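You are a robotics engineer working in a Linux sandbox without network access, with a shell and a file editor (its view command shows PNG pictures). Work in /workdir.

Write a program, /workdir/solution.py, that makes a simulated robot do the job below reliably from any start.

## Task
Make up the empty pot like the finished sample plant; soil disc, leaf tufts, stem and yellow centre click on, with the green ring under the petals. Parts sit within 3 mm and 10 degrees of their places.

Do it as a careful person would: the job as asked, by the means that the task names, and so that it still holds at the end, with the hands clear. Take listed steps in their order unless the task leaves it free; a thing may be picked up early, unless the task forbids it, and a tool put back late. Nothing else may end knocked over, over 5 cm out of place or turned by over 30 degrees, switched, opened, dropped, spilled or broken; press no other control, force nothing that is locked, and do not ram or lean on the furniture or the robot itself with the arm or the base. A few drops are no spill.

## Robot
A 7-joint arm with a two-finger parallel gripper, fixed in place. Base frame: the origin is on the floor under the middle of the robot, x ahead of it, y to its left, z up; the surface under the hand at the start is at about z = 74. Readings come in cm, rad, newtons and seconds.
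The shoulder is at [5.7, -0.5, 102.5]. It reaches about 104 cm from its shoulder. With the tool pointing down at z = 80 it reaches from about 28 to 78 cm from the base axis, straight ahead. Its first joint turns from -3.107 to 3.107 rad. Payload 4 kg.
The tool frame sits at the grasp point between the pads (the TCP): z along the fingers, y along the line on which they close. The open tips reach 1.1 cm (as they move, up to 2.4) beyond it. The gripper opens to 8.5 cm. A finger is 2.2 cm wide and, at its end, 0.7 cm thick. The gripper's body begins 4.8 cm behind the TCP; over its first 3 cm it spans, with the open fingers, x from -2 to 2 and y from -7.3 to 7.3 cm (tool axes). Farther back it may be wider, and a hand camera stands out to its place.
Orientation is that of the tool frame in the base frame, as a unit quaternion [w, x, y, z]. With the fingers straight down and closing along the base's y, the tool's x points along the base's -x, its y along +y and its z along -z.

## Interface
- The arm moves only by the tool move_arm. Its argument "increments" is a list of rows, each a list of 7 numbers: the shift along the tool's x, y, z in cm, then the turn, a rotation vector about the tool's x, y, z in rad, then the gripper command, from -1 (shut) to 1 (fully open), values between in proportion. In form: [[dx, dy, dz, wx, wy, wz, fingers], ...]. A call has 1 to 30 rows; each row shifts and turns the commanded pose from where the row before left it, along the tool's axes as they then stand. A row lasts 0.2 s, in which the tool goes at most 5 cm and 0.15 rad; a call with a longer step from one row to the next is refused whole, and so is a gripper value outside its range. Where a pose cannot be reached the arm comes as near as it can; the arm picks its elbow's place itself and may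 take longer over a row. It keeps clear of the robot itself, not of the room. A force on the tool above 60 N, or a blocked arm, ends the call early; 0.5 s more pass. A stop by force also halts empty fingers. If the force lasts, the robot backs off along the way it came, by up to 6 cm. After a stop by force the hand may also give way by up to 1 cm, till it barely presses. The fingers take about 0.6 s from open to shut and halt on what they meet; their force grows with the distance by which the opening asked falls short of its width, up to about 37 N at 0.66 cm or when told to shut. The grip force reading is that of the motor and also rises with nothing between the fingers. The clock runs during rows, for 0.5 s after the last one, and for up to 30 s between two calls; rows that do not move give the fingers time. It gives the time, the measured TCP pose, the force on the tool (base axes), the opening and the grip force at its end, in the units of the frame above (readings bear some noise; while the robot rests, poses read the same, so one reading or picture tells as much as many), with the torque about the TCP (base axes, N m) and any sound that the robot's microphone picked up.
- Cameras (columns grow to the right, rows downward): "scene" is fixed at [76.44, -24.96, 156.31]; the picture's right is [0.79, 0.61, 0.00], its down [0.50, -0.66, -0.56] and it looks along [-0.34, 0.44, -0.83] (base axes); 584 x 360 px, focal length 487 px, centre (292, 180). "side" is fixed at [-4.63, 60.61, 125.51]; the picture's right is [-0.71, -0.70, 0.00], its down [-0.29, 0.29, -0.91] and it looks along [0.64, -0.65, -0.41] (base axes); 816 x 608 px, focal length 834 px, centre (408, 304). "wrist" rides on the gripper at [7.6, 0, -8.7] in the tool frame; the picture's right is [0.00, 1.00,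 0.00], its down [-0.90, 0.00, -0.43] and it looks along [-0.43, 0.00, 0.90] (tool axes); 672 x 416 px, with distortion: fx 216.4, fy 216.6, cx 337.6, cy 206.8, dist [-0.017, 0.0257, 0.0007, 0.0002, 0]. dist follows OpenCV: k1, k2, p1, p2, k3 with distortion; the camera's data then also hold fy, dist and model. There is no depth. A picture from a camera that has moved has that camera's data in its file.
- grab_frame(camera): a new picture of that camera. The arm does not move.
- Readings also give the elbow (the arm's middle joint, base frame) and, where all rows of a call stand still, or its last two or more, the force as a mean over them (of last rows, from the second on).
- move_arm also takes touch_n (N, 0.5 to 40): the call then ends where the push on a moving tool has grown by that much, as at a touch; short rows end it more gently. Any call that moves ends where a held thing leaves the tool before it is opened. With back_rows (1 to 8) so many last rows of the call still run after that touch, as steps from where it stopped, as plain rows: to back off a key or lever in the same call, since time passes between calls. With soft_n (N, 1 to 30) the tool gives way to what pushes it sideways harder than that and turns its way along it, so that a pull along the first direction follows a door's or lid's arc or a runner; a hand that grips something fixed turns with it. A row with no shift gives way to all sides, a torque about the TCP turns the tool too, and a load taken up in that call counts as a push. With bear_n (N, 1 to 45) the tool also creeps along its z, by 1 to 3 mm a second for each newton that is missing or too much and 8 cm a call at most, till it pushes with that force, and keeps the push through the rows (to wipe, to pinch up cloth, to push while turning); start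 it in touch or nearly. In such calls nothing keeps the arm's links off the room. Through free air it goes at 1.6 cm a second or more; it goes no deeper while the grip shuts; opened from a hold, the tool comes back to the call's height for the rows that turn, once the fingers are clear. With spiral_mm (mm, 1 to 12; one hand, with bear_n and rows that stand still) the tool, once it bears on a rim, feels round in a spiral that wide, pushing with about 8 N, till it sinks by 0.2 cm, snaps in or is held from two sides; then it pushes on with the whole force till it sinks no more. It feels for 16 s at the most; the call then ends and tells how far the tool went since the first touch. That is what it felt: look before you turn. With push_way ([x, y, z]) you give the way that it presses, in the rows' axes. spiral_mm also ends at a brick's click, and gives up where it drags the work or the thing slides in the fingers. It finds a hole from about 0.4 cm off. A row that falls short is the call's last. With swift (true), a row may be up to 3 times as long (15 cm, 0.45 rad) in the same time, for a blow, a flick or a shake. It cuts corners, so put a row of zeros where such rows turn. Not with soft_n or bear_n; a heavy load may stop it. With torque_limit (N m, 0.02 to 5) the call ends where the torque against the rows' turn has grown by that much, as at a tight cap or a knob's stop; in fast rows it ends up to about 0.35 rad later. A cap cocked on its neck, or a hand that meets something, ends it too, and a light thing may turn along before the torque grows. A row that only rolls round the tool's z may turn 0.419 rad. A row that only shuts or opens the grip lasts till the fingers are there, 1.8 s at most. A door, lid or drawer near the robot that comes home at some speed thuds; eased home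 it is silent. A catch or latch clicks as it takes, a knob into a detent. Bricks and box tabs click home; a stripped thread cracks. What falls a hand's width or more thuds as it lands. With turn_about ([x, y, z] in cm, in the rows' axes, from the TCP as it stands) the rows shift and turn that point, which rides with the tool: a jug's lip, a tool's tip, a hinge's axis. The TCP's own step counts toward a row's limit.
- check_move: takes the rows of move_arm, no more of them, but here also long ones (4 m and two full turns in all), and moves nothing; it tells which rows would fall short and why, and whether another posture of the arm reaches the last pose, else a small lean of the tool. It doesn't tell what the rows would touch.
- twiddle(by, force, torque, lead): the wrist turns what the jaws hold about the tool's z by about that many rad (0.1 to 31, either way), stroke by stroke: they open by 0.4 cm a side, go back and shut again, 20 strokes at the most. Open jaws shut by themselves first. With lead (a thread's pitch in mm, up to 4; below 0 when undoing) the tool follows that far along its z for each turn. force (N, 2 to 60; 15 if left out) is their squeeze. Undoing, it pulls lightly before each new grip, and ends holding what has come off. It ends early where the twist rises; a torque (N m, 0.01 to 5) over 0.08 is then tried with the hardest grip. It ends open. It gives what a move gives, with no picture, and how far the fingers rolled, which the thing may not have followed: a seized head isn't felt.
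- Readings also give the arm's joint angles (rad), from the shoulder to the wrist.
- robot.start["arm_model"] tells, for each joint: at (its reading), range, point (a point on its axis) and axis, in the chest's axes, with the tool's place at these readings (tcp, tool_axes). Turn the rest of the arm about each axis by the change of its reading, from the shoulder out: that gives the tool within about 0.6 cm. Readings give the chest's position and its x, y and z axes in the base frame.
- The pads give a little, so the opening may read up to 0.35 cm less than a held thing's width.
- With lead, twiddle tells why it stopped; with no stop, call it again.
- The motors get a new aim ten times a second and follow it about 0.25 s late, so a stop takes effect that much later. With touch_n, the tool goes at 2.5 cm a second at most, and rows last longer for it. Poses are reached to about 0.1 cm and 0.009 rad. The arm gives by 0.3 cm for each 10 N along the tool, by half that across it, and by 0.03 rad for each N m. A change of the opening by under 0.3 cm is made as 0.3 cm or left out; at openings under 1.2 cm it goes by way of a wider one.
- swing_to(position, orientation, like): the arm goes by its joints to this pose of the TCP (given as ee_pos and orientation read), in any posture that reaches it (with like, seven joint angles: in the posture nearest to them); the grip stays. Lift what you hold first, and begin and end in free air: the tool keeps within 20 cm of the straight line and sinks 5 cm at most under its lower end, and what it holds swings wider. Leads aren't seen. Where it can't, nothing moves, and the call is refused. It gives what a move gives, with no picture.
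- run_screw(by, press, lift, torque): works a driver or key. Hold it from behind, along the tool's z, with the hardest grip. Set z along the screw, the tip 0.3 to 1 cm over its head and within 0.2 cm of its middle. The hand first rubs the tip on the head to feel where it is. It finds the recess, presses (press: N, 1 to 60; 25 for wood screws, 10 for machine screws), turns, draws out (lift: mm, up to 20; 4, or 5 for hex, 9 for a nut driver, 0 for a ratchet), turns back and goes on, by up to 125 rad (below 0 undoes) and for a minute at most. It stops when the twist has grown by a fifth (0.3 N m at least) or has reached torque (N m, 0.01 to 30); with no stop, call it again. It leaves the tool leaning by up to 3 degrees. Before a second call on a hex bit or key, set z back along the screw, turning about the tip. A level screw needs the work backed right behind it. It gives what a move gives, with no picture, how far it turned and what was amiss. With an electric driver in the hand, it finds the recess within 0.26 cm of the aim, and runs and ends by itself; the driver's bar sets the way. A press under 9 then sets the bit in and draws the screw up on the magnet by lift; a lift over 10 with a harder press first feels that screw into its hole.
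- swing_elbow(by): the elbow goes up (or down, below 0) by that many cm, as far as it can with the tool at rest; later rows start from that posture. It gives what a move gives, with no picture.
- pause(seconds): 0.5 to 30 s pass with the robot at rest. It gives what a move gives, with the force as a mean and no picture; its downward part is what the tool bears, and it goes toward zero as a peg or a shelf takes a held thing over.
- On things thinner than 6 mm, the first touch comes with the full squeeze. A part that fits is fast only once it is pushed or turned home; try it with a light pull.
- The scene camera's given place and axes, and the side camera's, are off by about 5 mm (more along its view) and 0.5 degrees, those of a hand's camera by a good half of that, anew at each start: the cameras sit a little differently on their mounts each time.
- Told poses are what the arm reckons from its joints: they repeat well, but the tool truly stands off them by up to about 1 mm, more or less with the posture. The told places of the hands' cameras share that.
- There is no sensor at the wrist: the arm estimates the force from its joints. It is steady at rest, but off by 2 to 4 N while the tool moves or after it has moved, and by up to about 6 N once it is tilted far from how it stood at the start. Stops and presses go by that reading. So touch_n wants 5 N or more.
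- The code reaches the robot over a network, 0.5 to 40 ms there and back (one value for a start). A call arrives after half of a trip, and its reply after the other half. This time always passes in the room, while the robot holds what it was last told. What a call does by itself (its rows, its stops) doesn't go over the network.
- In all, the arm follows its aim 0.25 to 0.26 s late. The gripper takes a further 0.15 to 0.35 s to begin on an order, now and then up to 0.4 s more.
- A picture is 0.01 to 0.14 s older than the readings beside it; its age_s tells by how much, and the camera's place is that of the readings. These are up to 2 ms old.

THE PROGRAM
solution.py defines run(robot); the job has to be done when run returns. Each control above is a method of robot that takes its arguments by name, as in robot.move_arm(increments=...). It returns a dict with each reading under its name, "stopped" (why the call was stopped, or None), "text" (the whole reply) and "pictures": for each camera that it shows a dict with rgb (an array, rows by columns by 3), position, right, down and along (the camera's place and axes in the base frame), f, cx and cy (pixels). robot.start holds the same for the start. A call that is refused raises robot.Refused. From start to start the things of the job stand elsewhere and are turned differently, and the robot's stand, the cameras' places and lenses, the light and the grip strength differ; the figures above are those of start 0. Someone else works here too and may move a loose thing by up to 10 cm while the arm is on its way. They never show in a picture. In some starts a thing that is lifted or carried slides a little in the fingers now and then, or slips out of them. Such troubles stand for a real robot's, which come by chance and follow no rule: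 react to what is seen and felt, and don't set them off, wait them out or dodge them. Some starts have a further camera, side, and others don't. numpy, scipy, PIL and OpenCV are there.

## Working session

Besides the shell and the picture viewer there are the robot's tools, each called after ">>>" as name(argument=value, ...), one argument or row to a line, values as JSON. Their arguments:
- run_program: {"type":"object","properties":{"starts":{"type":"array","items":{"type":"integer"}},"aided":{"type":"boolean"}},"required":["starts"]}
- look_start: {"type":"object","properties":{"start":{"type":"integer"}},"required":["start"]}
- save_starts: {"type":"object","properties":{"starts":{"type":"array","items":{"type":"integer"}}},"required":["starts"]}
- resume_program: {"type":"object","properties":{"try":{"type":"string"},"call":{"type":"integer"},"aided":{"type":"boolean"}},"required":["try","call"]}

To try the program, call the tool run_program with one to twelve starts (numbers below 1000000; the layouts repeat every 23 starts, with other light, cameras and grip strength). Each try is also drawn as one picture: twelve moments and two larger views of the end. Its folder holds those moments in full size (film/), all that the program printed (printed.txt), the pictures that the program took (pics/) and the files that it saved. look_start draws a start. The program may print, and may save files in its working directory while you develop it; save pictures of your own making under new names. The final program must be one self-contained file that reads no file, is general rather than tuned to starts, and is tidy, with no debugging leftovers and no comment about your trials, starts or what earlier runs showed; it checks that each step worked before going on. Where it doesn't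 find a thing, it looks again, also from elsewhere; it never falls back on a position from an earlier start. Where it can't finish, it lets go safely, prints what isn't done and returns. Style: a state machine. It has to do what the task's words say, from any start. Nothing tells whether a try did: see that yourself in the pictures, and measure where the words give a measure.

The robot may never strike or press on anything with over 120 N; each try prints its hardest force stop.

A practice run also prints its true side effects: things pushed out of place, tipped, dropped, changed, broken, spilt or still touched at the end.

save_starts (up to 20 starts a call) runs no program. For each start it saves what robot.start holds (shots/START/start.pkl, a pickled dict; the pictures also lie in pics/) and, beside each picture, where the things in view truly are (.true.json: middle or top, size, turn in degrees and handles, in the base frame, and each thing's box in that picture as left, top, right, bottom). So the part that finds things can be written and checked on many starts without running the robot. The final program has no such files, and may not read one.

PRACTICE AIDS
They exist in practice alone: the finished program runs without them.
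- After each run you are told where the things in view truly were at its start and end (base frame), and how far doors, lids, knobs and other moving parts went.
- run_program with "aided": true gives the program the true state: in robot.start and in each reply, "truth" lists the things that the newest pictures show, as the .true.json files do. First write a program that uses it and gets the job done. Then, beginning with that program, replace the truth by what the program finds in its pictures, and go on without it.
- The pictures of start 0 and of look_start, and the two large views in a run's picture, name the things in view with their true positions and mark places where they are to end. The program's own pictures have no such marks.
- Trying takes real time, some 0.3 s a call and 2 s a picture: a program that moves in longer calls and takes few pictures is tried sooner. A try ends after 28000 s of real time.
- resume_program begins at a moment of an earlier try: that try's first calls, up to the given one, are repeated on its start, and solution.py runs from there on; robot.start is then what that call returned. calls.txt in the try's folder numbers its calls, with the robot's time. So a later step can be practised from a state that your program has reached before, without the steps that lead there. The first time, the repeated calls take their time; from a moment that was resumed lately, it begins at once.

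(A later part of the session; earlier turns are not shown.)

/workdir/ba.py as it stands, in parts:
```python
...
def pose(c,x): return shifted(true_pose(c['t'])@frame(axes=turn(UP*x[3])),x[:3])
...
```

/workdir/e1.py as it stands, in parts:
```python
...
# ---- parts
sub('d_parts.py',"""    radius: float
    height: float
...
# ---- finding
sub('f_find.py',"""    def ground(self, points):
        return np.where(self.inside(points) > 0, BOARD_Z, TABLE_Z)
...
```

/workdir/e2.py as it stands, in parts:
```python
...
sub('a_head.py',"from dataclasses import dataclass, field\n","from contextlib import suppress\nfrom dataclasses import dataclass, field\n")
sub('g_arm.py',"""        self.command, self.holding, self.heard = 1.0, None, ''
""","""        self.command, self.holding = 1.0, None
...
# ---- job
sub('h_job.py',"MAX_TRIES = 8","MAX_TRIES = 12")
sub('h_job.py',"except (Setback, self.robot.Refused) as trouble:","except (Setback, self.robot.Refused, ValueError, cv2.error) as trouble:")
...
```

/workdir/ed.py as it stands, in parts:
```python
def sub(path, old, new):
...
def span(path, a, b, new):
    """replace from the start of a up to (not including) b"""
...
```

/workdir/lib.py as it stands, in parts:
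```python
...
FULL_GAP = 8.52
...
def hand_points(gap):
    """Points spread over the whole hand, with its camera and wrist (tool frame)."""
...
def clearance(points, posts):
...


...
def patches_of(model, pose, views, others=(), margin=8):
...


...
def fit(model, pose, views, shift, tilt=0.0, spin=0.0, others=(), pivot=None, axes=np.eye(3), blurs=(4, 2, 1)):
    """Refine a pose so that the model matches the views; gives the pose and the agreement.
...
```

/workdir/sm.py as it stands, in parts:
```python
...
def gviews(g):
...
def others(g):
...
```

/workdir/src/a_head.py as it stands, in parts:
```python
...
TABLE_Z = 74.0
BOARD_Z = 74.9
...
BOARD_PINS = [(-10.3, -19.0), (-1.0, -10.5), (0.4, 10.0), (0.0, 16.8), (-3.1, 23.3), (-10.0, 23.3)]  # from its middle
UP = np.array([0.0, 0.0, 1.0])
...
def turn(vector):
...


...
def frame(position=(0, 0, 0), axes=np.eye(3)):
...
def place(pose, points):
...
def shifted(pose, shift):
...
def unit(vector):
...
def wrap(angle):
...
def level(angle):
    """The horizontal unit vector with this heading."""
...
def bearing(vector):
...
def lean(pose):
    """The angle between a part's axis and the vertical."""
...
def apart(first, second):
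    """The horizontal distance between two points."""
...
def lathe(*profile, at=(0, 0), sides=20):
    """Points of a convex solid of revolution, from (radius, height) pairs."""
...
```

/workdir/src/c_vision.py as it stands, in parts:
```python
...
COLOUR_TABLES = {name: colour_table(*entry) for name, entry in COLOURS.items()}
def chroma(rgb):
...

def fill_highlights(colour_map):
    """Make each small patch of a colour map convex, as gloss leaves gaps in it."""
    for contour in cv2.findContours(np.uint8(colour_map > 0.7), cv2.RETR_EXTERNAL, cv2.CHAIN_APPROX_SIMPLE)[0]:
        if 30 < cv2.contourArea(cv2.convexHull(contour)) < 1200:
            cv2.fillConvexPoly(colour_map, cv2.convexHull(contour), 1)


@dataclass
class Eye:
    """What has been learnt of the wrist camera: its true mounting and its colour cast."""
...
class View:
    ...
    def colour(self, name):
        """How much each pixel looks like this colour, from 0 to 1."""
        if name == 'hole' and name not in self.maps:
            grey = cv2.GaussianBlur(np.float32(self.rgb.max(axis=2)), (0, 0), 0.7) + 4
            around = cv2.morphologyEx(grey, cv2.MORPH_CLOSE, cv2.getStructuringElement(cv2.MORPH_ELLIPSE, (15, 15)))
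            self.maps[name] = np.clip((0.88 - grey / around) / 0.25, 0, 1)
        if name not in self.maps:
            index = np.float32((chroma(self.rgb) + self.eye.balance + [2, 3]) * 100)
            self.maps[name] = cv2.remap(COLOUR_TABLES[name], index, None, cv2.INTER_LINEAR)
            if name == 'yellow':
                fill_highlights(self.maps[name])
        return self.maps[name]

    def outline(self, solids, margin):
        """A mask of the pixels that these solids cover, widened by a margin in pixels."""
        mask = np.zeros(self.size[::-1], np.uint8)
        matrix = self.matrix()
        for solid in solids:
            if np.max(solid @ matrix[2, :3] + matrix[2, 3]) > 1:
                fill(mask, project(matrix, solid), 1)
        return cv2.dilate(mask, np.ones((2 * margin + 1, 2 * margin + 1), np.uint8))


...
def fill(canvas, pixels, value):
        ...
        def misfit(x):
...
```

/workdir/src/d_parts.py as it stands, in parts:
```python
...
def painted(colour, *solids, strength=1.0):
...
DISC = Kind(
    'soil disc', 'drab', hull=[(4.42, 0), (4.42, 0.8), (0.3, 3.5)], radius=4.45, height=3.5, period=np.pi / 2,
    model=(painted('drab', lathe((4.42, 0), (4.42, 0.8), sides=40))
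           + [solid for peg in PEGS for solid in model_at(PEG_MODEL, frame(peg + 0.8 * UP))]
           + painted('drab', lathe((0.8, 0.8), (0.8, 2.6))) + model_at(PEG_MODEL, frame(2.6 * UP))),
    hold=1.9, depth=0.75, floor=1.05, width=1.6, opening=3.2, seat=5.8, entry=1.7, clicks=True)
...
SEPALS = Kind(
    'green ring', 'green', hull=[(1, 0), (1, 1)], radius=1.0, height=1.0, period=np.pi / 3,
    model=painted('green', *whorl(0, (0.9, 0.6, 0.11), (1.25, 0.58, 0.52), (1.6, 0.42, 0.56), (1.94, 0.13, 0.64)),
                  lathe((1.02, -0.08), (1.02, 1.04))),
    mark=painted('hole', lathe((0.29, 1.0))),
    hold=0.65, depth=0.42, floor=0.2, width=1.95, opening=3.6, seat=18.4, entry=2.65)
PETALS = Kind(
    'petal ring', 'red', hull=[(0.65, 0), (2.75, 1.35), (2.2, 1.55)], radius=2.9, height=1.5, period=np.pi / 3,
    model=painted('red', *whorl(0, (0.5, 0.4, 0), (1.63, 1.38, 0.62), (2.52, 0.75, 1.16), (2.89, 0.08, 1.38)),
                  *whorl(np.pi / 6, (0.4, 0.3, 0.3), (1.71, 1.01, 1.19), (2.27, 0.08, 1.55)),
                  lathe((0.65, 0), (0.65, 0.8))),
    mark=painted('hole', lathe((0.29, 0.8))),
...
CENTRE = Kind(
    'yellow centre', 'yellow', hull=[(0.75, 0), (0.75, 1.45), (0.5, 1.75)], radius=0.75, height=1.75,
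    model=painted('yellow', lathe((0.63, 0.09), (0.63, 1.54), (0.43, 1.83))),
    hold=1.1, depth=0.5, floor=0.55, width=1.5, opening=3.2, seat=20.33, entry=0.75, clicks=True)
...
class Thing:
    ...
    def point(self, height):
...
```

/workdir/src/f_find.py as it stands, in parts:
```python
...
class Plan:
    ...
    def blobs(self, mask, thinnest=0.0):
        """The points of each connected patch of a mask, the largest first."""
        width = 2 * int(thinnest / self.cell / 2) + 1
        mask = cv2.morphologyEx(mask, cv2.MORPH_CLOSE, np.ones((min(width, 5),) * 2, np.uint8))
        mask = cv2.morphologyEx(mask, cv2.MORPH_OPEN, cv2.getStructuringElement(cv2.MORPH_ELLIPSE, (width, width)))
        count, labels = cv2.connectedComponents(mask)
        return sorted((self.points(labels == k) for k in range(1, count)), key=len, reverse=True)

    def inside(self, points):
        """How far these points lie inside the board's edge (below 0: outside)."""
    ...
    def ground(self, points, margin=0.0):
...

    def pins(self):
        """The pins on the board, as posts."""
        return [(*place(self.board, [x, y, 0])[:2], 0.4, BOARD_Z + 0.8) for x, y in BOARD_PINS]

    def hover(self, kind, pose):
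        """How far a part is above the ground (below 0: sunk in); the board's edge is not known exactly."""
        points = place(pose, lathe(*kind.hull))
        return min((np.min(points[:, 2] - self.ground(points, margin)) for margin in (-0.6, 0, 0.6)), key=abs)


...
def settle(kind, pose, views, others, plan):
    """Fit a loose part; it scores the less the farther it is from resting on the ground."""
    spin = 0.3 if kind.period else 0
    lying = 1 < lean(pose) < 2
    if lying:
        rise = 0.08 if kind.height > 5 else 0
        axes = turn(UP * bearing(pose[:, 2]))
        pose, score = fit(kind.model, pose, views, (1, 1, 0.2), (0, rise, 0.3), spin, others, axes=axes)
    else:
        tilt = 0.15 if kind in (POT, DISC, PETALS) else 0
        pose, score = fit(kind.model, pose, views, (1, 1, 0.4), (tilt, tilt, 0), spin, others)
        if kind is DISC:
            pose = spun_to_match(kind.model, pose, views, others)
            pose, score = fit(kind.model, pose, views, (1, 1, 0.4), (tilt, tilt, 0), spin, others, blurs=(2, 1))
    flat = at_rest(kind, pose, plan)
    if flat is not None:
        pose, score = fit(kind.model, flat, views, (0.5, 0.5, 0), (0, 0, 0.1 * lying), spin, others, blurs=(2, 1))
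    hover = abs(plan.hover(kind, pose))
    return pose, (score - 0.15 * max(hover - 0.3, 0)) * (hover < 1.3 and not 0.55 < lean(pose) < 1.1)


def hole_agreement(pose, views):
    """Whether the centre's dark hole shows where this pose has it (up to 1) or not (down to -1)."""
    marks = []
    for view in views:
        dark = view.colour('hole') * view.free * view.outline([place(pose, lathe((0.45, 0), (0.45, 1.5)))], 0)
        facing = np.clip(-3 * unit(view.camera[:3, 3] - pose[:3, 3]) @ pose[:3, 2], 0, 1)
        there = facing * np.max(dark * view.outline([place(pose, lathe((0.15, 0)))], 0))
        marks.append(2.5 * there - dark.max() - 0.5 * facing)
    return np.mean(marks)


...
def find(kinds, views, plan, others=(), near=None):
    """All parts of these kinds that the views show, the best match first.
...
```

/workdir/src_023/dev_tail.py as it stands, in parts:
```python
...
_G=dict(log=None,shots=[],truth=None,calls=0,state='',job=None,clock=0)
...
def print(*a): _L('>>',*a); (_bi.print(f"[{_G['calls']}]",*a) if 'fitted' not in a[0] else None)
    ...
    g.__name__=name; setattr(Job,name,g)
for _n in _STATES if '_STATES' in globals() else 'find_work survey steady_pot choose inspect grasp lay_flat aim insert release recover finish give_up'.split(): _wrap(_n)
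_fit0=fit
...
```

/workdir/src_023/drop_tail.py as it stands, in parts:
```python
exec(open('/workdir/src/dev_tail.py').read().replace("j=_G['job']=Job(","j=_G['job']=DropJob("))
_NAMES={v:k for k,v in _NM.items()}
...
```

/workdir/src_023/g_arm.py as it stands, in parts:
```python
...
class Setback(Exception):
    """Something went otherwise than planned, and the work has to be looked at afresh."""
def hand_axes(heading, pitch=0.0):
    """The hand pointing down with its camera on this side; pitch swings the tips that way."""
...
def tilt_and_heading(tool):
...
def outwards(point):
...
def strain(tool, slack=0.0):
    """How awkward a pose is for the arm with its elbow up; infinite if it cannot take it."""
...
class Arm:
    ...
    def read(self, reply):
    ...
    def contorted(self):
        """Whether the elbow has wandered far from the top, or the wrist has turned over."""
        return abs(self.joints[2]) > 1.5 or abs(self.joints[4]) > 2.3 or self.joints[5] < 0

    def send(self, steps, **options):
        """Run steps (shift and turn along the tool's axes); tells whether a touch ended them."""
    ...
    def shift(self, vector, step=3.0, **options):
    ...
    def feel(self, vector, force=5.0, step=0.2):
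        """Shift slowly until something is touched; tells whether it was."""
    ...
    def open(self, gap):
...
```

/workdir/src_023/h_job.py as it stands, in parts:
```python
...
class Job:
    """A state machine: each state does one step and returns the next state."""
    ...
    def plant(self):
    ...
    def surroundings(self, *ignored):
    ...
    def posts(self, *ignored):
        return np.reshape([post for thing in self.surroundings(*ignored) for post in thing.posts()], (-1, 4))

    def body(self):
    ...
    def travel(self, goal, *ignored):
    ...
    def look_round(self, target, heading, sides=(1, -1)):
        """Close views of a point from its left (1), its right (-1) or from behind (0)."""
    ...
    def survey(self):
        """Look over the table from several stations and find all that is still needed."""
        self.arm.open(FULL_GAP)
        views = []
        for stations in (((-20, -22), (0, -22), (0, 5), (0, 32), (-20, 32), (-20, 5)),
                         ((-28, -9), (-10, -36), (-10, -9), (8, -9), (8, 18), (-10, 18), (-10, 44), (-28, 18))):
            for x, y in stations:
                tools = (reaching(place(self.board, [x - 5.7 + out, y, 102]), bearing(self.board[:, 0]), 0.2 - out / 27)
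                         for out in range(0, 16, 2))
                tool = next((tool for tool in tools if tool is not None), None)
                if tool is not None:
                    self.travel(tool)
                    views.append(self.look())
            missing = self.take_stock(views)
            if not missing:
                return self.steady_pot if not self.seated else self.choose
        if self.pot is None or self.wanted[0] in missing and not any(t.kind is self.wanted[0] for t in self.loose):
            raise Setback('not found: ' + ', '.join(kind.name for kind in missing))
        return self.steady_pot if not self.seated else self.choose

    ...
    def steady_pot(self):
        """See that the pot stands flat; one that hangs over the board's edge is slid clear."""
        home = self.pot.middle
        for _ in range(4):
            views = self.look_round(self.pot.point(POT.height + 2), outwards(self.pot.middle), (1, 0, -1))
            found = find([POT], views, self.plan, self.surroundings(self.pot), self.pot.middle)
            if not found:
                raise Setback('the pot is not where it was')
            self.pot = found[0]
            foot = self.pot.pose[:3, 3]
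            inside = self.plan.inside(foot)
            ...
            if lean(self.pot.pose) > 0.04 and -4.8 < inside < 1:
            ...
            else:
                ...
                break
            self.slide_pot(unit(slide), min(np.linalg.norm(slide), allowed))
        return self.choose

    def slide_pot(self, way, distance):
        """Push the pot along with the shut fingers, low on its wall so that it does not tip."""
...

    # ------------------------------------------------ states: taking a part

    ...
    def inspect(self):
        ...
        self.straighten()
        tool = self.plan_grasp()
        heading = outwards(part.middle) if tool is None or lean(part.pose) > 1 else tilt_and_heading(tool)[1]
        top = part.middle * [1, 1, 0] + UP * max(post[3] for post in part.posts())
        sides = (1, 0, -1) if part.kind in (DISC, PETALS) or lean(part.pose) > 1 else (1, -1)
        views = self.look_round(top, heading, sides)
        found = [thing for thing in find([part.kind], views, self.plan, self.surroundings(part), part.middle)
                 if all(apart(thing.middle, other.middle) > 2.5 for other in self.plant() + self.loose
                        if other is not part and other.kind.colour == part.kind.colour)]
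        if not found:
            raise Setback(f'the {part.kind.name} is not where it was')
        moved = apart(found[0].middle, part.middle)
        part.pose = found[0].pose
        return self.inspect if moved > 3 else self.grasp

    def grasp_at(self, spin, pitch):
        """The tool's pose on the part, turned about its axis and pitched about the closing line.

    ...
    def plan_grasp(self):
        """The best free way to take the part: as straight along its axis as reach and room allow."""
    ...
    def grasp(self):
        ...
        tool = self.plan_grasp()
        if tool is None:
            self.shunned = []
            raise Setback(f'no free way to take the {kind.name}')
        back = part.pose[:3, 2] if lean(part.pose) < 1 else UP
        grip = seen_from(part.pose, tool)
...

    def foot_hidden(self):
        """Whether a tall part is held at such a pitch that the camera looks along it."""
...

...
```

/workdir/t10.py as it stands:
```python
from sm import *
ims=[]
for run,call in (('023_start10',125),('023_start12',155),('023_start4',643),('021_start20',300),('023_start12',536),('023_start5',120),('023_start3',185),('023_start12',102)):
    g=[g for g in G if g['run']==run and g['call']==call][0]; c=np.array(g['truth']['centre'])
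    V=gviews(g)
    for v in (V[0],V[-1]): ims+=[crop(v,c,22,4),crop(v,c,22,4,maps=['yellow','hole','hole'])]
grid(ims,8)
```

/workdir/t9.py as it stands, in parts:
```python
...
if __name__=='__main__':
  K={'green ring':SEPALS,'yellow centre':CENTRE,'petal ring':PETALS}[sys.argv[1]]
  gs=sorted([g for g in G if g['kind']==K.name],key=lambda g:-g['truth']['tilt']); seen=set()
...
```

View /workdir/v/a.png

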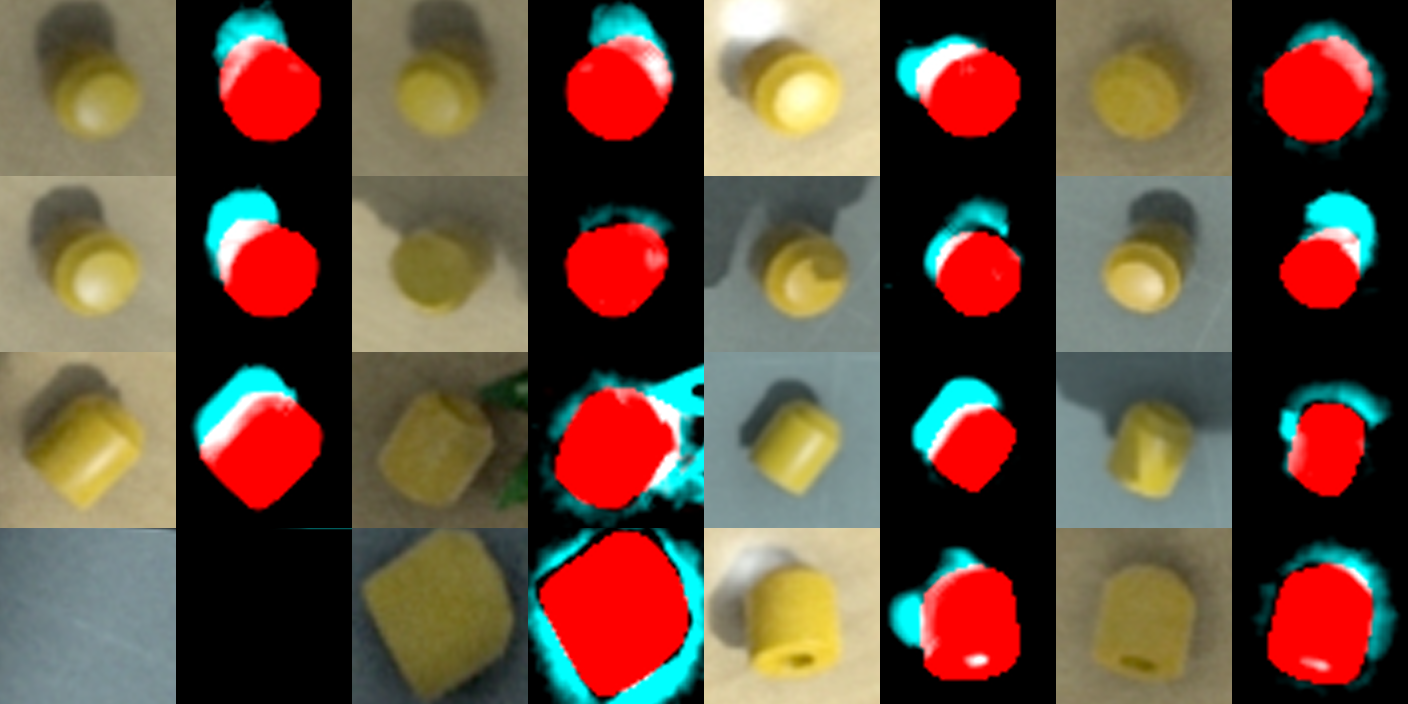

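```bash
cd /workdir && python3 - <<'EOF'
from ed import *
span('c_vision.py','def fill_highlights','@dataclass\nclass Eye','''def sharpen_yellow(colour_map, blueness):
    """Redraw each small patch with its edge halfway to its surroundings, and without the gaps of gloss."""
    redrawn = np.zeros_like(colour_map)
    for contour in cv2.findContours(np.uint8(colour_map > 0.7), cv2.RETR_EXTERNAL, cv2.CHAIN_APPROX_SIMPLE)[0]:
        if 15 < cv2.contourArea(cv2.convexHull(contour)) < 2500:
            core = cv2.fillConvexPoly(np.zeros(colour_map.shape, np.uint8), cv2.convexHull(contour), 1)
            near, around = (cv2.dilate(core, disk(radius)) > 0 for radius in (2, 5))
            edge = (np.median(blueness[core > 0]) + np.median(blueness[around & ~near])) / 2
            fill(redrawn, np.argwhere(near & (blueness <= edge))[:, ::-1], 1)
    return redrawn


def disk(radius):
    return cv2.getStructuringElement(cv2.MORPH_ELLIPSE, (2 * radius + 1, 2 * radius + 1))


''')
span('c_vision.py',"        if name == 'hole' and","    def outline",'''        if name in self.maps:
            return self.maps[name]
        grey = cv2.GaussianBlur(np.float32(self.rgb.max(axis=2)), (0, 0), 0.7) + 4
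        if name == 'hole':
            likeness = (0.88 - grey / cv2.morphologyEx(grey, cv2.MORPH_CLOSE, disk(7))) / 0.25
        elif name == 'spot':
            likeness = (0.92 - grey / cv2.erode(grey, disk(5) - np.pad(disk(4), 1))) / 0.15
        else:
            tint = chroma(self.rgb) + self.eye.balance
            likeness = cv2.remap(COLOUR_TABLES[name], np.float32((tint + [2, 3]) * 100), None, cv2.INTER_LINEAR)
            if name == 'yellow':
                likeness = sharpen_yellow(likeness, np.exp(tint[..., 1]))
        self.maps[name] = np.clip(likeness, 0, 1)
        return self.maps[name]

''')
sub('f_find.py',"cv2.getStructuringElement(cv2.MORPH_ELLIPSE, (width, width))","disk(width // 2)")
sub('f_find.py',"view.colour('hole') * view.free","view.colour('spot') * view.free")
sub('d_parts.py',"lathe((0.63, 0.09), (0.63, 1.54), (0.43, 1.83))","lathe((0.73, 0), (0.73, 1.45), (0.45, 1.78))")
EOF
python3 build.py; sed -i "s/\['yellow','hole','hole'\]/['yellow','spot','spot']/" t10.py; python3 t10.py; cat > t11.py <<'EOF'
from t9 import *
def mk(x): return painted('yellow',lathe((x[0],x[1]),(x[0],x[2]),(x[3],x[4])))
x=np.array([.73,0,1.45,.45,1.78]); data=[]
gs=[g for g in G if g['kind']=='yellow centre']
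for g in [g for g in gs if g['truth']['tilt']<5][::3]+[g for g in gs if 80<g['truth']['tilt']<95]:
    V=gviews(g); O=others(g); c=np.array(g['truth']['centre']); t=g['truth']['tilt']; m=mk(x)
    ps=[frame(c-.875*UP)] if t<5 else [frame(c-.875*level(h),turn(UP*h)@turn([0,np.pi/2,0])) for h in np.arange(6)*np.pi/3]
    R=sorted((fit(m,p,V,(.5,.5,.1),(0,0,.5*(t>5)),0,O) for p in ps),key=lambda r:-r[1]); p,s=R[0]
    if s>.6: data.append([V,O,p,t])
    print(t,round(s,2),round(s-max([r[1] for r in R if r[0][:3,2]@p[:3,2]<0],default=0),3) if t>5 else '',end=' | ')
for it in range(2):
    P=[patches_of(mk(x),p,V,O) for V,O,p,t in data]
    def res(x):
        m=mk(x); r=[]
        for (V,O,p,t),PP in zip(data,P):
            for q in PP: q.model=m; q.points=m[0][2]; r.append(q.misfit(p,1))
        return np.concatenate(r)
    for _ in range(3):
        r0=res(x); J=np.array([(res(x+d)-res(x-d))/0.08 for d in np.eye(5)*0.04]); x=x-np.linalg.solve(J@J.T+50*np.eye(5),J@r0)
    print(x,r0@r0)
    for d in data: d[2],s=fit(mk(x),d[2],d[0],(0.5,0.5,0.1),(0,0,0.3*(d[3]>5)),0,d[1],blurs=(2,1))
EOF
python3 t11.py
```

```text
0 0.87  | 0 0.85  | 0 0.85  | 0 0.86  | 0 0.89  | 0 0.86  | 0 0.89  | 0 0.9  | 0 0.91  | 0 0.91  | 0 0.86  | 0 0.9  | 0 0.87  | 0 0.88  | 0 0.84  | 90 0.88 0.008 | 86 0.89 0.027 | 86 0.88 0.009 | 90 0.87 0.003 | 90 0.87 0.031 | 86 0.88 0.02 | 90 0.89 0.02 | 90 0.9 0.045 | 90 0.41 0.008 | 90 0.88 0.01 | 90 0.9 0.02 | 86 0.88 0.007 | 90 0.88 0.022 | 86 0.89 0.013 | 90 0.9 0.03 | 86 0.88 0.004 | [0.75 0.05 1.35 0.45 1.75] 2748.6127349091494
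[0.76 0.06 1.31 0.46 1.75] 2660.793496065545
```

View /workdir/v/a.png

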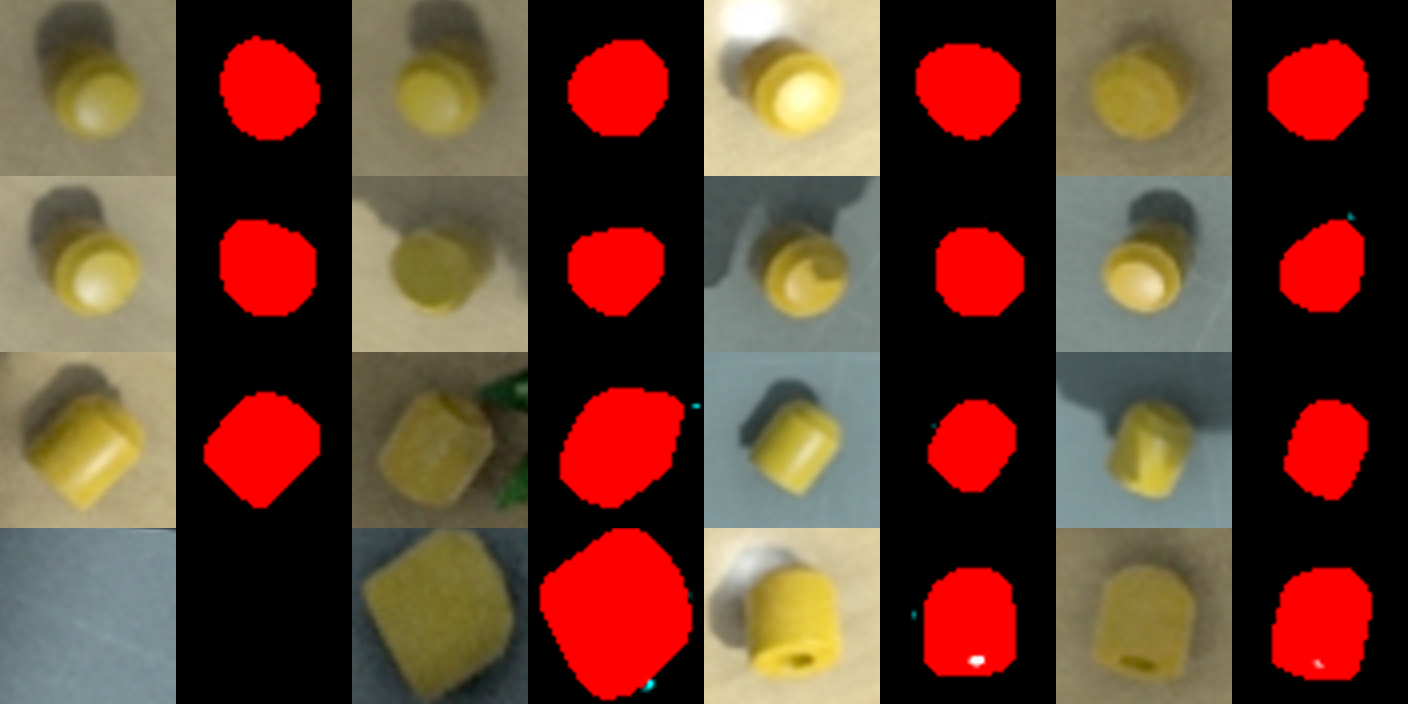

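```bash
cd /workdir && python3 - <<'EOF'
from ed import *
sub('c_vision.py','def sharpen_yellow(colour_map, blueness):','def sharpen_yellow(colour_map, tint):')
sub('c_vision.py','    redrawn = np.zeros_like(colour_map)\n','    redrawn, blueness = np.zeros_like(colour_map), np.exp(tint[..., 1])\n')
sub('c_vision.py','np.argwhere(near & (blueness <= edge))[:, ::-1], 1)','np.argwhere(core | near & (blueness < edge) & (np.abs(tint[..., 0] - 0.3) < 0.3))[:, ::-1], 1)')
sub('c_vision.py','sharpen_yellow(likeness, np.exp(tint[..., 1]))','sharpen_yellow(likeness, tint)')
sub('d_parts.py',"lathe((0.73, 0), (0.73, 1.45), (0.45, 1.78))","lathe((0.75, 0.05), (0.75, 1.33), (0.46, 1.75))")
sub('f_find.py',"(hover < 1.3 and not 0.55 < lean(pose) < 1.1)","(hover < 1.3 and not 0.45 < lean(pose) < 1.1)")
EOF
python3 build.py; python3 t9.py 'yellow centre' | cut -c1-120
```

```text
3_12 120 168 | 180:0.827+1.0 90h-60:0.806-1.0 0:0.782-1.0
3_4 119 168 | 180:0.809+1.0 90h-5:0.795-1.0 90h-30:0.802-1.1
3_4 609 168 | 180:0.867+1.0 90h81:0.823-1.0 90h82:0.820-1.0
3_12 102 133 | 135h-30:0.893+0.8 90h-30:0.825-0.9 90h-31:0.825-0.9
3_1 507 90 | 90h135:0.896+0.4 90h135:0.893+0.4 90h136:0.892+0.4
3_12 536 90 | 90h-5:0.848-0.0 90h-5:0.848-0.0 90h172:0.828-0.2
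3_12 556 90 | 90h-110:0.815-0.2 90h-110:0.815-0.2 90h67:0.796-0.0
3_12 609 90 | 90h175:0.821-0.2 90h175:0.821-0.2 90h175:0.821-0.2
3_14 466 90 | 90h130:0.908-0.1 90h130:0.907-0.1 90h-50:0.838-0.0
3_3 185 90 | 
3_3 657 90 | 90h-37:0.905-0.0 90h-36:0.905-0.0 90h-35:0.904-0.0
3_4 591 90 | 90h35:0.850-0.0 90h35:0.850-0.0 90h36:0.849-0.0
3_5 120 90 | 90h-33:0.902-0.0 90h-33:0.901-0.0 90h-33:0.899-0.0
3_10 107 86 | 90h-59:0.904-0.1 90h-59:0.904-0.1 90h-59:0.904-0.1
3_12 137 86 | 90h-139:0.871+0.3 90h-138:0.870+0.3 90h44:0.862-0.5
3_12 590 86 | 90h75:0.804+0.0 90h87:0.804-0.0 90h88:0.803-0.1
3_4 137 86 | 90h-59:0.890-0.2 90h-60:0.889-0.2 90h-60:0.888-0.2
3_4 626 86 | 90h-67:0.899-0.1 90h-66:0.898-0.1 90h-65:0.896-0.1
3_8 560 86 | 90h132:0.874+0.3 90h132:0.874+0.1 90h132:0.874+0.1
1_13 320 0 | 0:0.866+0.0 180:0.846-0.5
1_18 313 0 | 0:0.885+0.0 90h33:0.775-0.0
1_19 289 0 | 0:0.853+0.0 180:0.872-0.5
1_20 300 0 | 0:0.846+0.0 180:0.834-0.5
1_21 296 0 | 0:0.890+0.0 180:0.835-0.5
1_22 285 0 | 0:0.879+0.0 180:0.855-0.5
1_6 348 0 | 0:0.841+0.0 180:0.835-0.5
1_7 480 0 | 0:0.880+0.0 180:0.834-0.5
1_9 318 0 | 0:0.851+0.0 180:0.848-0.5
2_28 334 0 | 0:0.870+0.0 180:0.838-0.5
2_29 352 0 | 0:0.859+0.0 180:0.857-0.5
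2_31 265 0 | 0:0.848+0.0 180:0.846-0.5
2_33 263 0 | 0:0.906+0.0 90h29:0.786-0.0
2_34 321 0 | 0:0.879+0.0 180:0.853-0.5
2_37 281 0 | 0:0.870+0.0 180:0.812-0.5
2_38 255 0 | 0:0.857+0.0 180:0.841-0.5
2_40 350 0 | 0:0.849+0.0 180:0.845-0.5
3_1 489 0 | 0:0.856+0.0 90h-1:0.821-0.0
3_1 524 0 | 0:0.905+0.0 90h88:0.799+0.0
3_1 554 0 | 0:0.844+0.0 180:0.819-0.5
3_10 74 0 | 0:0.832+0.0 135h-90:0.808-0.5
3_10 125 0 | 0:0.887+0.0 90h3:0.823+0.0
3_12 70 0 | 0:0.860+0.0 180:0.839-0.5
3_12 155 0 | 0:0.883+0.0 90h-76:0.812-0.0
3_12 492 0 | 0:0.882+0.0 90h-80:0.817-0.0
3_12 504 0 | 0:0.902-0.0 90h-75:0.831-0.0
3_12 573 0 | 0:0.869+0.0 90h-22:0.831-0.1
3_12 627 0 | 0:0.876+0.0 90h115:0.832+0.0
3_14 434 0 | 0:0.881+0.0 90h30:0.807+0.0
3_14 484 0 | 0:0.906+0.0 90h-1:0.814-0.0
3_3 153 0 | 0:0.864+0.0 90h24:0.832+0.0
3_3 224 0 | 0:0.891+0.0 180:0.877-0.5
3_3 624 0 | 0:0.879-0.0 180:0.886-0.5
3_3 675 0 | 0:0.895+0.0 90h-93:0.823-0.0
3_4 85 0 | 0:0.851+0.0 180:0.862-0.5
3_4 154 0 | 0:0.892+0.0 90h87:0.793+0.0
3_4 557 0 | 0:0.879+0.0 180:0.854-0.5
3_4 643 0 | 0:0.907+0.0 180:0.846-0.5
3_5 88 0 | 0:0.856-0.1 180:0.816-0.6
3_5 138 0 | 0:0.868+0.0 180:0.873-0.5
3_8 68 0 | 0:0.854+0.0 180:0.845-0.5
3_8 100 0 | 0:0.832+0.0 180:0.828-0.5
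3_8 542 0 | 90h82:0.816-0.0 90h38:0.802-0.0
3_8 578 0 | 0:0.852+0.0 180:0.888-0.5
3_8 607 0 | 0:0.883+0.0 180:0.855-0.5
```

```bash
cd /workdir && python3 - <<'EOF'
from ed import *
sub('g_arm.py',"abs(self.joints[2]) > 1.5 or","abs(self.joints[2]) > 1.1 or")
sub('h_job.py','''        return np.reshape([post for thing in self.surroundings(*ignored) for post in thing.posts()], (-1, 4))
''','''        pins = [(*place(self.board, [x, y, 0])[:2], 0.4, BOARD_Z + 0.8) for x, y in BOARD_PINS]
        return np.array(pins + [post for thing in self.surroundings(*ignored) for post in thing.posts()])
''')
span('f_find.py','    def pins(self)','    def hover(self','')
sub('h_job.py','''            for x, y in stations:
''','''            # Each round twists the elbow a little, so it goes the way that untwists it.
            for x, y in stations[::-1] if self.arm.joints[2] > 0 else stations:
''')
sub('h_job.py','''            self.slide_pot(unit(slide), min(np.linalg.norm(slide), allowed))
''','''            wall = (self.pot.point(2.0) - 4.35 * unit(slide)) * [1, 1, 0] + (BOARD_Z + 1.3) * UP
            self.push(self.pot, wall, unit(slide), min(np.linalg.norm(slide), allowed), 2.5)
''')
span('h_job.py','    def slide_pot','    # ------------------------------------------------ states: taking','''    def push(self, thing, contact, way, distance, run_up):
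        """Push a thing along with the shut fingers' tips at this point; tells whether there was room to."""
        body, posts = hand_points(0), self.posts(thing)
        slants = [0 * UP] + [np.cross(level(bearing(way) + side), UP) * slant
                             for side in np.arange(8) * np.pi / 4 for slant in (0.35, 0.5)]
        options = []
        for heading in bearing(way) + np.arange(8) * np.pi / 4:
            for slant in slants:
                axes = turn(slant) @ hand_axes(heading)
                points = body @ axes.T
                height = points[:, 2] - points[:, 2].min()
                tool = frame(contact - way * np.max(points[height < 1.5] @ way) - UP * points[:, 2].min(), axes)
                start, end = shifted(tool, -run_up * way), shifted(tool, distance * way)
                cost = strain(start) + strain(end) + np.linalg.norm(slant)
                if cost < np.inf and clearance(place(tool, body)[height > 4], thing.posts()) > 0.2:
                    room = min(clearance(place(pose, body), posts) for pose in (start, tool, end))
                    options += [(cost - room / 2, start)] * bool(room > 0.15)
        if not options:
            return False
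        start = min(options, key=lambda option: option[0])[1]
        self.arm.open(0)
        self.travel(shifted(start, 3 * UP))
        if not self.arm.feel(-3 * UP, 8, 0.5):
            self.arm.feel((run_up + distance) * way, 12, 0.4)
            self.arm.shift(-run_up * way)
            thing.pose = shifted(thing.pose, distance * way)
        self.arm.shift(10 * UP)
        return True

''')
sub('h_job.py','''        tool = self.plan_grasp()
        heading = outwards(part.middle) if tool is None or lean(part.pose) > 1 else tilt_and_heading(tool)[1]
        top = part.middle * [1, 1, 0] + UP * max(post[3] for post in part.posts())
        sides = (1, 0, -1) if part.kind in (DISC, PETALS) or lean(part.pose) > 1 else (1, -1)
        views = self.look_round(top, heading, sides)
        found = [thing for thing in find([part.kind], views, self.plan, self.surroundings(part), part.middle)
                 if all(apart(thing.middle, other.middle) > 2.5 for other in self.plant() + self.loose
                        if other is not part and other.kind.colour == part.kind.colour)]
        if not found:
            raise Setback(f'the {part.kind.name} is not where it was')
        moved = apart(found[0].middle, part.middle)
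        part.pose = found[0].pose
        return self.inspect if moved > 3 else self.grasp
''','''        tool = self.plan_grasp()
        heading = outwards(part.middle) if tool is None or lean(part.pose) > 1 else tilt_and_heading(tool)[1]
        sides = (1, 0, -1) if part.kind in (DISC, PETALS) or lean(part.pose) > 1 else (1, -1)
        if part.kind in (SEPALS, CENTRE) and 1 < lean(part.pose) < 2:
            # Its two ends differ little, so each is looked at from well out in front of it.
            heading += wrap(2 * (bearing(part.pose[:, 2]) + np.pi / 2 - heading)) / 2
            sides = (1.7, 0, -1.7)
        top = part.middle * [1, 1, 0] + UP * max(post[3] for post in part.posts())
        views = self.look_round(top, heading, sides)
        found = find([part.kind], views, self.plan, self.surroundings(part), part.middle)
        if not found:
            raise Setback(f'the {part.kind.name} is not where it was')
        moved = apart(found[0].middle, part.middle)
        part.pose = found[0].pose
        return self.inspect if moved > 3 else self.grasp
''')
sub('h_job.py','''        if tool is None:
            self.shunned = []
            raise Setback(f'no free way to take the {kind.name}')
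''','''        if tool is None or len(self.shunned) >= 2:
            return self.nudge
''')
sub('h_job.py','''    def foot_hidden(self):''','''    def crowding(self, point):
        """How little room the hand would have round a part at this spot."""
        x, y, radius, top = self.posts(self.part).T
        lack = np.minimum(top - TABLE_Z, 6) + 2 + radius - np.hypot(x - point[0], y - point[1])
        lack = np.r_[lack, 3.5 - abs(self.plan.inside(point) + 0.5), abs(np.hypot(*point[:2]) - 55) - 18]
        return np.sum(np.exp(lack / 1.5))

    def nudge(self):
        """Push a part that cannot be taken where it is a little towards freer ground."""
        part, kind = self.part, self.part.kind
        target = part.point(kind.hold if kind.height > 5 and lean(part.pose) > 1 else kind.height / 2)
        hull = place(part.pose, lathe(*kind.hull))
        near = hull[np.linalg.norm((hull - target)[:, :2], axis=1) < kind.radius + 0.7]
        self.shunned = []
        for way in sorted(map(level, np.arange(16) * np.pi / 8), key=lambda way: self.crowding(target + 3 * way)):
            contact = target + way * np.min((near - target) @ way)
            contact[2] = 0.25 + self.plan.ground(contact - np.outer([0, 2.2], way), -1.2).max()
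            blocked = self.plan.ground(hull + 3 * way).max() > hull[:, 2].min() + 0.6
            if contact[2] < near[:, 2].max() - 0.3 and not blocked and self.push(part, contact, way, 3, 0.8):
                return self.inspect
        raise Setback(f'no free way to take the {kind.name}')

    def foot_hidden(self):''')
sub('dev_tail.py',"inspect grasp lay_flat","inspect grasp nudge lay_flat")
open('/workdir/src/slip_tail.py','w').write('''exec(open('/workdir/src/dev_tail.py').read().replace("j=_G['job']=Job(","j=_G['job']=SlipJob("))
class SlipJob(Job):
    """dev only: lets go of some parts early in their carry"""
    def __init__(s,r):
        super().__init__(r)
        s.rng=np.random.default_rng(int(abs(r.start['ee_pos'][0]*1000+r.start['ee_pos'][1]*77+r.start['pictures']['wrist']['rgb'].sum()%1000)))
        s.todo=set(np.flatnonzero(s.rng.random(9)<[.3,.3,.3,.3,.3,.5,.5,.5,.5]).tolist()); send=s.arm.send
        def slipping(steps,**o):
            a=s.arm
            if s.held is not None and len(s.seated) in s.todo and _G['state']=='aim' and len(steps)>4:
                s.todo.remove(len(s.seated)); k=int(s.rng.integers(0,min(14,len(steps)-2)))
                if k: send(steps[:k],**o)
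                a.holding=None; a.command=min(1,2*(s.part.kind.width+1.2)/FULL_GAP-1); send(steps[k:k+2]); s.setbacks=0
                raise Setback(f'DROP {s.part.kind.name} row {k}/{len(steps)} at {a.tool[:3,3].round(0)} pot {apart(a.tool[:3,3],s.pot.middle):.0f}')
            return send(steps,**o)
        s.arm.send=slipping
''')
EOF
python3 build.py slip && grep -n "def grasp(" -A8 src/h_job.py | head -20
```

```text
361:    def grasp(self):
362-        """Come down on the part after a last look, close on it and lift it."""
363-        arm, part, kind = self.arm, self.part, self.part.kind
364-        tool = self.plan_grasp()
365-        if tool is None or len(self.shunned) >= 2:
366-            return self.nudge
367-        back = part.pose[:3, 2] if lean(part.pose) < 1 else UP
368-        grip = seen_from(part.pose, tool)
369-        arm.open(kind.opening)
```

>>> run_program(
  starts=[6,10,5,19,3,16],
  aided=true,
)

```text
start 6: the program ran to its end; ended at 704 s after 456 calls; force stops 0; side effects: none; picture: runs/025_start6/film.png
truly, at the start (base frame, cm): empty flower pot middle [50.1, 1.6, 78.3], turned -118.0 degrees; sepal ring middle [45.7, -8.7, 74.5], turned 9.0 degrees; petal ring middle [45.6, -17.6, 74.8], turned -90.0 degrees; soil disc middle [48.9, 19.5, 76.2], turned 123.0 degrees; leaf tuft middle [78.0, -8.3, 78.7], turned 129.0 degrees; leaf tuft middle [76.8, -1.4, 78.7], turned -70.0 degrees; leaf tuft middle [74.5, 21.8, 78.7], turned -117.0 degrees; leaf tuft middle [62.4, 12.7, 78.7], turned -170.0 degrees; flower stem middle [67.9, -11.5, 81.2], turned -90.0 degrees; flower centre middle [65.6, 0.7, 75.8], turned 125.0 degrees; plant kit board middle [68.9, -1.0, 74.8], turned -90.0 degrees; tennis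 ball middle [61.4, -32.0, 78.6], turned 90.0 degrees; blue odds dish middle [61.4, -32.0, 76.0], turned -90.0 degrees
truly, at the end (base frame, cm): empty flower pot middle [47.7, 1.2, 77.7], turned -116.0 degrees; sepal ring middle [47.8, 1.2, 92.9], turned 70.0 degrees; petal ring middle [47.8, 1.2, 94.2], turned -61.0 degrees; soil disc middle [47.7, 1.2, 81.6], turned 97.0 degrees; leaf tuft middle [45.9, -1.1, 84.5], turned 9.0 degrees; leaf tuft middle [49.5, 3.5, 84.5], turned 20.0 degrees; leaf tuft middle [45.4, 3.0, 84.5], turned 6.0 degrees; leaf tuft middle [50.0, -0.7, 84.5], turned 138.0 degrees; flower stem middle [47.7, 1.2, 88.7], turned -73.0 degrees; flower centre middle [47.7, 1.2, 95.2], turned 113.0 degrees
[250] aim: DROP stem row 2/20 at [65. -9. 95.] pot 20
[311] aim: DROP green ring row 4/21 at [46. -8. 94.] pot 9
[395] aim: DROP yellow centre row 9/19 at [55.  4. 99.] pot 8
[456] the plant is made up
clock 704.5 calls 456 cpu 73

start 10: the program ran to its end; ended at 944 s after 551 calls; force stops 0; side effects: none; picture: runs/025_start10/film.png
truly, at the start (base frame, cm): empty flower pot middle [51.5, -1.2, 78.6], turned 146.0 degrees; sepal ring middle [54.9, -21.7, 75.4], turned -65.0 degrees; petal ring middle [35.2, -10.0, 74.8], turned -25.0 degrees; soil disc middle [54.1, 12.5, 76.6], turned -78.0 degrees; leaf tuft middle [66.9, -20.9, 78.7], turned -77.0 degrees; leaf tuft middle [64.4, 8.0, 78.7], turned 88.0 degrees; leaf tuft middle [63.2, 30.1, 78.7], turned 79.0 degrees; leaf tuft middle [40.1, 18.3, 77.8], turned 161.0 degrees; flower stem middle [62.9, -11.5, 81.2], turned -90.0 degrees; flower centre middle [66.6, -12.9, 75.8], turned -128.0 degrees
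truly, at the end (base frame, cm): empty flower pot middle [51.4, -1.3, 78.6], turned 146.0 degrees; sepal ring middle [51.5, -1.2, 93.8], turned -8.0 degrees; petal ring middle [51.4, -1.3, 95.1], turned -1.0 degrees; soil disc middle [51.4, -1.3, 82.5], turned -91.0 degrees; leaf tuft middle [49.3, -3.3, 85.4], turned 163.0 degrees; leaf tuft middle [53.5, -3.4, 85.4], turned 27.0 degrees; leaf tuft middle [49.4, 0.8, 85.4], turned -170.0 degrees; leaf tuft middle [53.5, 0.8, 85.4], turned 36.0 degrees; flower stem middle [51.4, -1.3, 89.6], turned -76.0 degrees; flower centre middle [51.4, -1.3, 96.1], turned -117.0 degrees; plant kit board middle [63.9, -1.0, 74.8], turned -90.0 degrees
[40] aim: DROP soil disc row 11/15 at [44. -1. 93.] pot 7
[136] aim: DROP leaf tuft row 4/16 at [45. 13. 92.] pot 15
[246] aim: the part slipped in the fingers
[296] aim: the part slipped in the fingers
[551] the plant is made up
clock 943.5 calls 551 cpu 136

start 5: the program ran to its end; ended at 533 s after 345 calls; force stops 0; side effects: none; picture: runs/025_start5/film.png
truly, at the start (base frame, cm): empty flower pot middle [57.1, 14.8, 78.6], turned -7.0 degrees; sepal ring middle [49.3, -5.3, 75.4], turned -31.0 degrees; petal ring middle [46.1, 9.4, 74.9], turned 150.0 degrees; soil disc middle [41.5, 20.3, 75.7], turned -173.0 degrees; leaf tuft middle [70.5, -1.7, 78.7], turned 9.0 degrees; leaf tuft middle [64.3, 27.9, 78.7], turned 33.0 degrees; leaf tuft middle [63.2, 41.5, 78.7], turned 31.0 degrees; leaf tuft middle [54.4, 31.0, 78.7], turned 14.0 degrees; flower stem middle [62.4, 3.7, 81.2], turned -90.0 degrees; flower centre middle [65.5, -6.0, 75.8], turned -114.0 degrees
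truly, at the end (base frame, cm): empty flower pot middle [57.1, 14.9, 78.6], turned -6.0 degrees; sepal ring middle [57.1, 14.9, 93.8], turned 90.0 degrees; petal ring middle [57.1, 14.9, 95.1], turned 134.0 degrees; soil disc middle [57.1, 14.9, 82.5], turned -164.0 degrees; leaf tuft middle [54.5, 16.3, 85.4], turned 160.0 degrees; leaf tuft middle [58.5, 17.4, 85.4], turned 62.0 degrees; leaf tuft middle [55.6, 12.3, 85.4], turned -119.0 degrees; leaf tuft middle [59.6, 13.4, 85.4], turned -45.0 degrees; flower stem middle [57.1, 14.9, 89.6], turned -89.0 degrees; flower centre middle [57.1, 14.9, 96.1], turned -99.0 degrees; plant kit board middle [63.4, 14.2, 74.8], turned -90.0 degrees; tennis ball middle [55.9, -16.8, 78.6], turned 90.0 degrees
[216] aim: DROP green ring row 8/22 at [52.  7. 94.] pot 9
[271] lay_flat: the part slipped in the fingers
[345] the plant is made up
clock 533.2 calls 345 cpu 53

start 19: the program ran to its end; ended at 721 s after 449 calls; force stops 0; side effects: none; picture: runs/025_start19/film.png
truly, at the start (base frame, cm): empty flower pot middle [50.3, 20.5, 78.3], turned 11.0 degrees; sepal ring middle [47.2, 31.0, 74.5], turned -25.0 degrees; petal ring middle [57.6, 2.3, 75.7], turned -90.0 degrees; soil disc middle [45.5, 4.7, 75.7], turned 26.0 degrees; leaf tuft middle [76.4, 0.0, 78.7], turned 90.0 degrees; leaf tuft middle [65.9, 23.5, 78.7], turned 104.0 degrees; leaf tuft middle [68.1, 38.4, 78.7], turned -161.0 degrees; leaf tuft middle [41.1, 30.5, 77.8], turned 48.0 degrees; flower stem middle [67.9, 2.6, 81.2], turned -90.0 degrees; flower centre middle [67.3, 14.2, 75.8], turned -151.0 degrees; tennis ball middle [61.5, -17.9, 78.6], turned 90.0 degrees; blue odds dish middle [61.5, -17.9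, 76.0], turned -90.0 degrees
truly, at the end (base frame, cm): empty flower pot middle [48.0, 20.8, 77.7], turned 14.0 degrees; sepal ring middle [48.0, 20.9, 92.9], turned -131.0 degrees; petal ring middle [48.0, 20.9, 94.2], turned -92.0 degrees; soil disc middle [48.0, 20.8, 81.6], turned 29.0 degrees; leaf tuft middle [45.2, 21.7, 84.5], turned -107.0 degrees; leaf tuft middle [48.8, 23.7, 84.5], turned 162.0 degrees; leaf tuft middle [47.2, 18.0, 84.5], turned 63.0 degrees; leaf tuft middle [50.8, 20.0, 84.5], turned -15.0 degrees; flower stem middle [48.0, 20.8, 88.7], turned -55.0 degrees; flower centre middle [48.0, 20.8, 95.2], turned -139.0 degrees
[39] inspect: the soil disc is not where it was
[241] aim: DROP stem row 4/23 at [63.  8. 95.] pot 20
[305] aim: DROP green ring row 9/16 at [46. 28. 98.] pot 7
[363] aim: DROP petal ring row 6/23 at [54. 10. 91.] pot 12
[449] the plant is made up
clock 721.2 calls 449 cpu 102

start 3: the program ran to its end; ended at 1157 s after 628 calls; force stops 0; side effects: none; picture: runs/025_start3/film.png
truly, at the start (base frame, cm): empty flower pot middle [55.1, -6.2, 78.6], turned -112.0 degrees; sepal ring middle [58.8, -23.4, 75.4], turned -91.0 degrees; petal ring middle [46.4, -18.5, 74.9], turned 180.0 degrees; soil disc middle [54.1, 7.5, 76.6], turned -78.0 degrees; leaf tuft middle [64.4, 4.0, 78.7], turned -90.0 degrees; leaf tuft middle [68.6, 12.6, 78.7], turned 132.0 degrees; leaf tuft middle [59.9, 21.9, 78.7], turned -4.0 degrees; leaf tuft middle [34.0, 2.0, 77.8], turned -30.0 degrees; flower stem middle [62.9, -16.5, 81.2], turned -90.0 degrees; flower centre middle [65.3, -8.1, 75.8], turned 108.0 degrees; plant kit board middle [63.9, -6.0, 74.8], turned -90.0 degrees; tennis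 ball middle [56.4, -37.0, 78.6], turned 90.0 degrees; blue odds dish middle [56.4, -37.0, 76.0], turned -90.0 degrees
truly, at the end (base frame, cm): empty flower pot middle [55.1, -6.1, 78.6], turned -112.0 degrees; sepal ring middle [55.1, -6.1, 93.8], turned -109.0 degrees; petal ring middle [55.1, -6.1, 95.1], turned 172.0 degrees; soil disc middle [55.1, -6.1, 82.5], turned -97.0 degrees; leaf tuft middle [57.4, -4.3, 85.4], turned -53.0 degrees; leaf tuft middle [56.8, -8.5, 85.4], turned 64.0 degrees; leaf tuft middle [52.7, -7.9, 85.4], turned -97.0 degrees; leaf tuft middle [53.3, -3.8, 85.4], turned -57.0 degrees; flower stem middle [55.1, -6.1, 89.6], turned -69.0 degrees; flower centre middle [55.1, -6.1, 96.1], turned 108.0 degrees; plant kit board middle [63.9, -6.0, 74.8], turned -90.0 degrees
[98] aim: DROP leaf tuft row 13/20 at [54. -7. 98.] pot 2
[175] aim: DROP leaf tuft row 10/20 at [56.  6. 92.] pot 12
[224] insert: the arm fell short of its goal
[400] aim: DROP stem row 6/16 at [ 60.  -9. 102.] pot 5
[460] aim: DROP green ring row 4/23 at [ 58. -18.  90.] pot 12
[558] aim: DROP yellow centre row 4/19 at [64. -7. 93.] pot 9
[628] the plant is made up
clock 1156.8 calls 628 cpu 216

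start 16: the program ran to its end; ended at 529 s after 348 calls; force stops 0; side effects: none; picture: runs/025_start16/film.png
truly, at the start (base frame, cm): empty flower pot middle [53.9, -3.8, 78.6], turned -26.0 degrees; sepal ring middle [43.8, 7.9, 74.5], turned 104.0 degrees; petal ring middle [48.3, -21.3, 75.7], turned -122.0 degrees; soil disc middle [54.1, 12.5, 76.6], turned -78.0 degrees; leaf tuft middle [73.9, -4.6, 78.7], turned -159.0 degrees; leaf tuft middle [66.2, 0.9, 78.7], turned 91.0 degrees; leaf tuft middle [62.2, 32.1, 78.7], turned 37.0 degrees; leaf tuft middle [49.2, 24.5, 78.7], turned 178.0 degrees; flower stem middle [62.9, -11.5, 81.2], turned -90.0 degrees; flower centre middle [59.7, -22.1, 75.8], turned -45.0 degrees; tennis ball middle [56.4, -32.0, 78.6], turned 90.0 degrees; blue odds dish middle [56.4, -32.0, 76.0], turned -90.0 degrees; plant kit board middle [63.9, -1.0, 74.8], turned -90.0 degrees
truly, at the end (base frame, cm): empty flower pot middle [53.9, -3.8, 78.6], turned -24.0 degrees; sepal ring middle [53.9, -3.8, 93.8], turned 162.0 degrees; petal ring middle [53.9, -3.8, 95.1], turned -126.0 degrees; soil disc middle [53.9, -3.8, 82.5], turned -93.0 degrees; leaf tuft middle [56.1, -1.9, 85.4], turned -116.0 degrees; leaf tuft middle [55.9, -6.0, 85.4], turned 44.0 degrees; leaf tuft middle [51.9, -1.7, 85.4], turned 139.0 degrees; leaf tuft middle [51.7, -5.8, 85.4], turned 10.0 degrees; flower stem middle [53.9, -3.8, 89.6], turned -77.0 degrees; flower centre middle [53.9, -3.8, 96.1], turned -28.0 degrees; plant kit board middle [63.9, -1.0, 74.8], turned -90.0 degrees
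[221] aim: DROP green ring row 5/16 at [48.  6. 92.] pot 11
[301] aim: DROP yellow centre row 3/22 at [ 59. -17.  88.] pot 15
[348] the plant is made up
clock 528.9 calls 348 cpu 59
```

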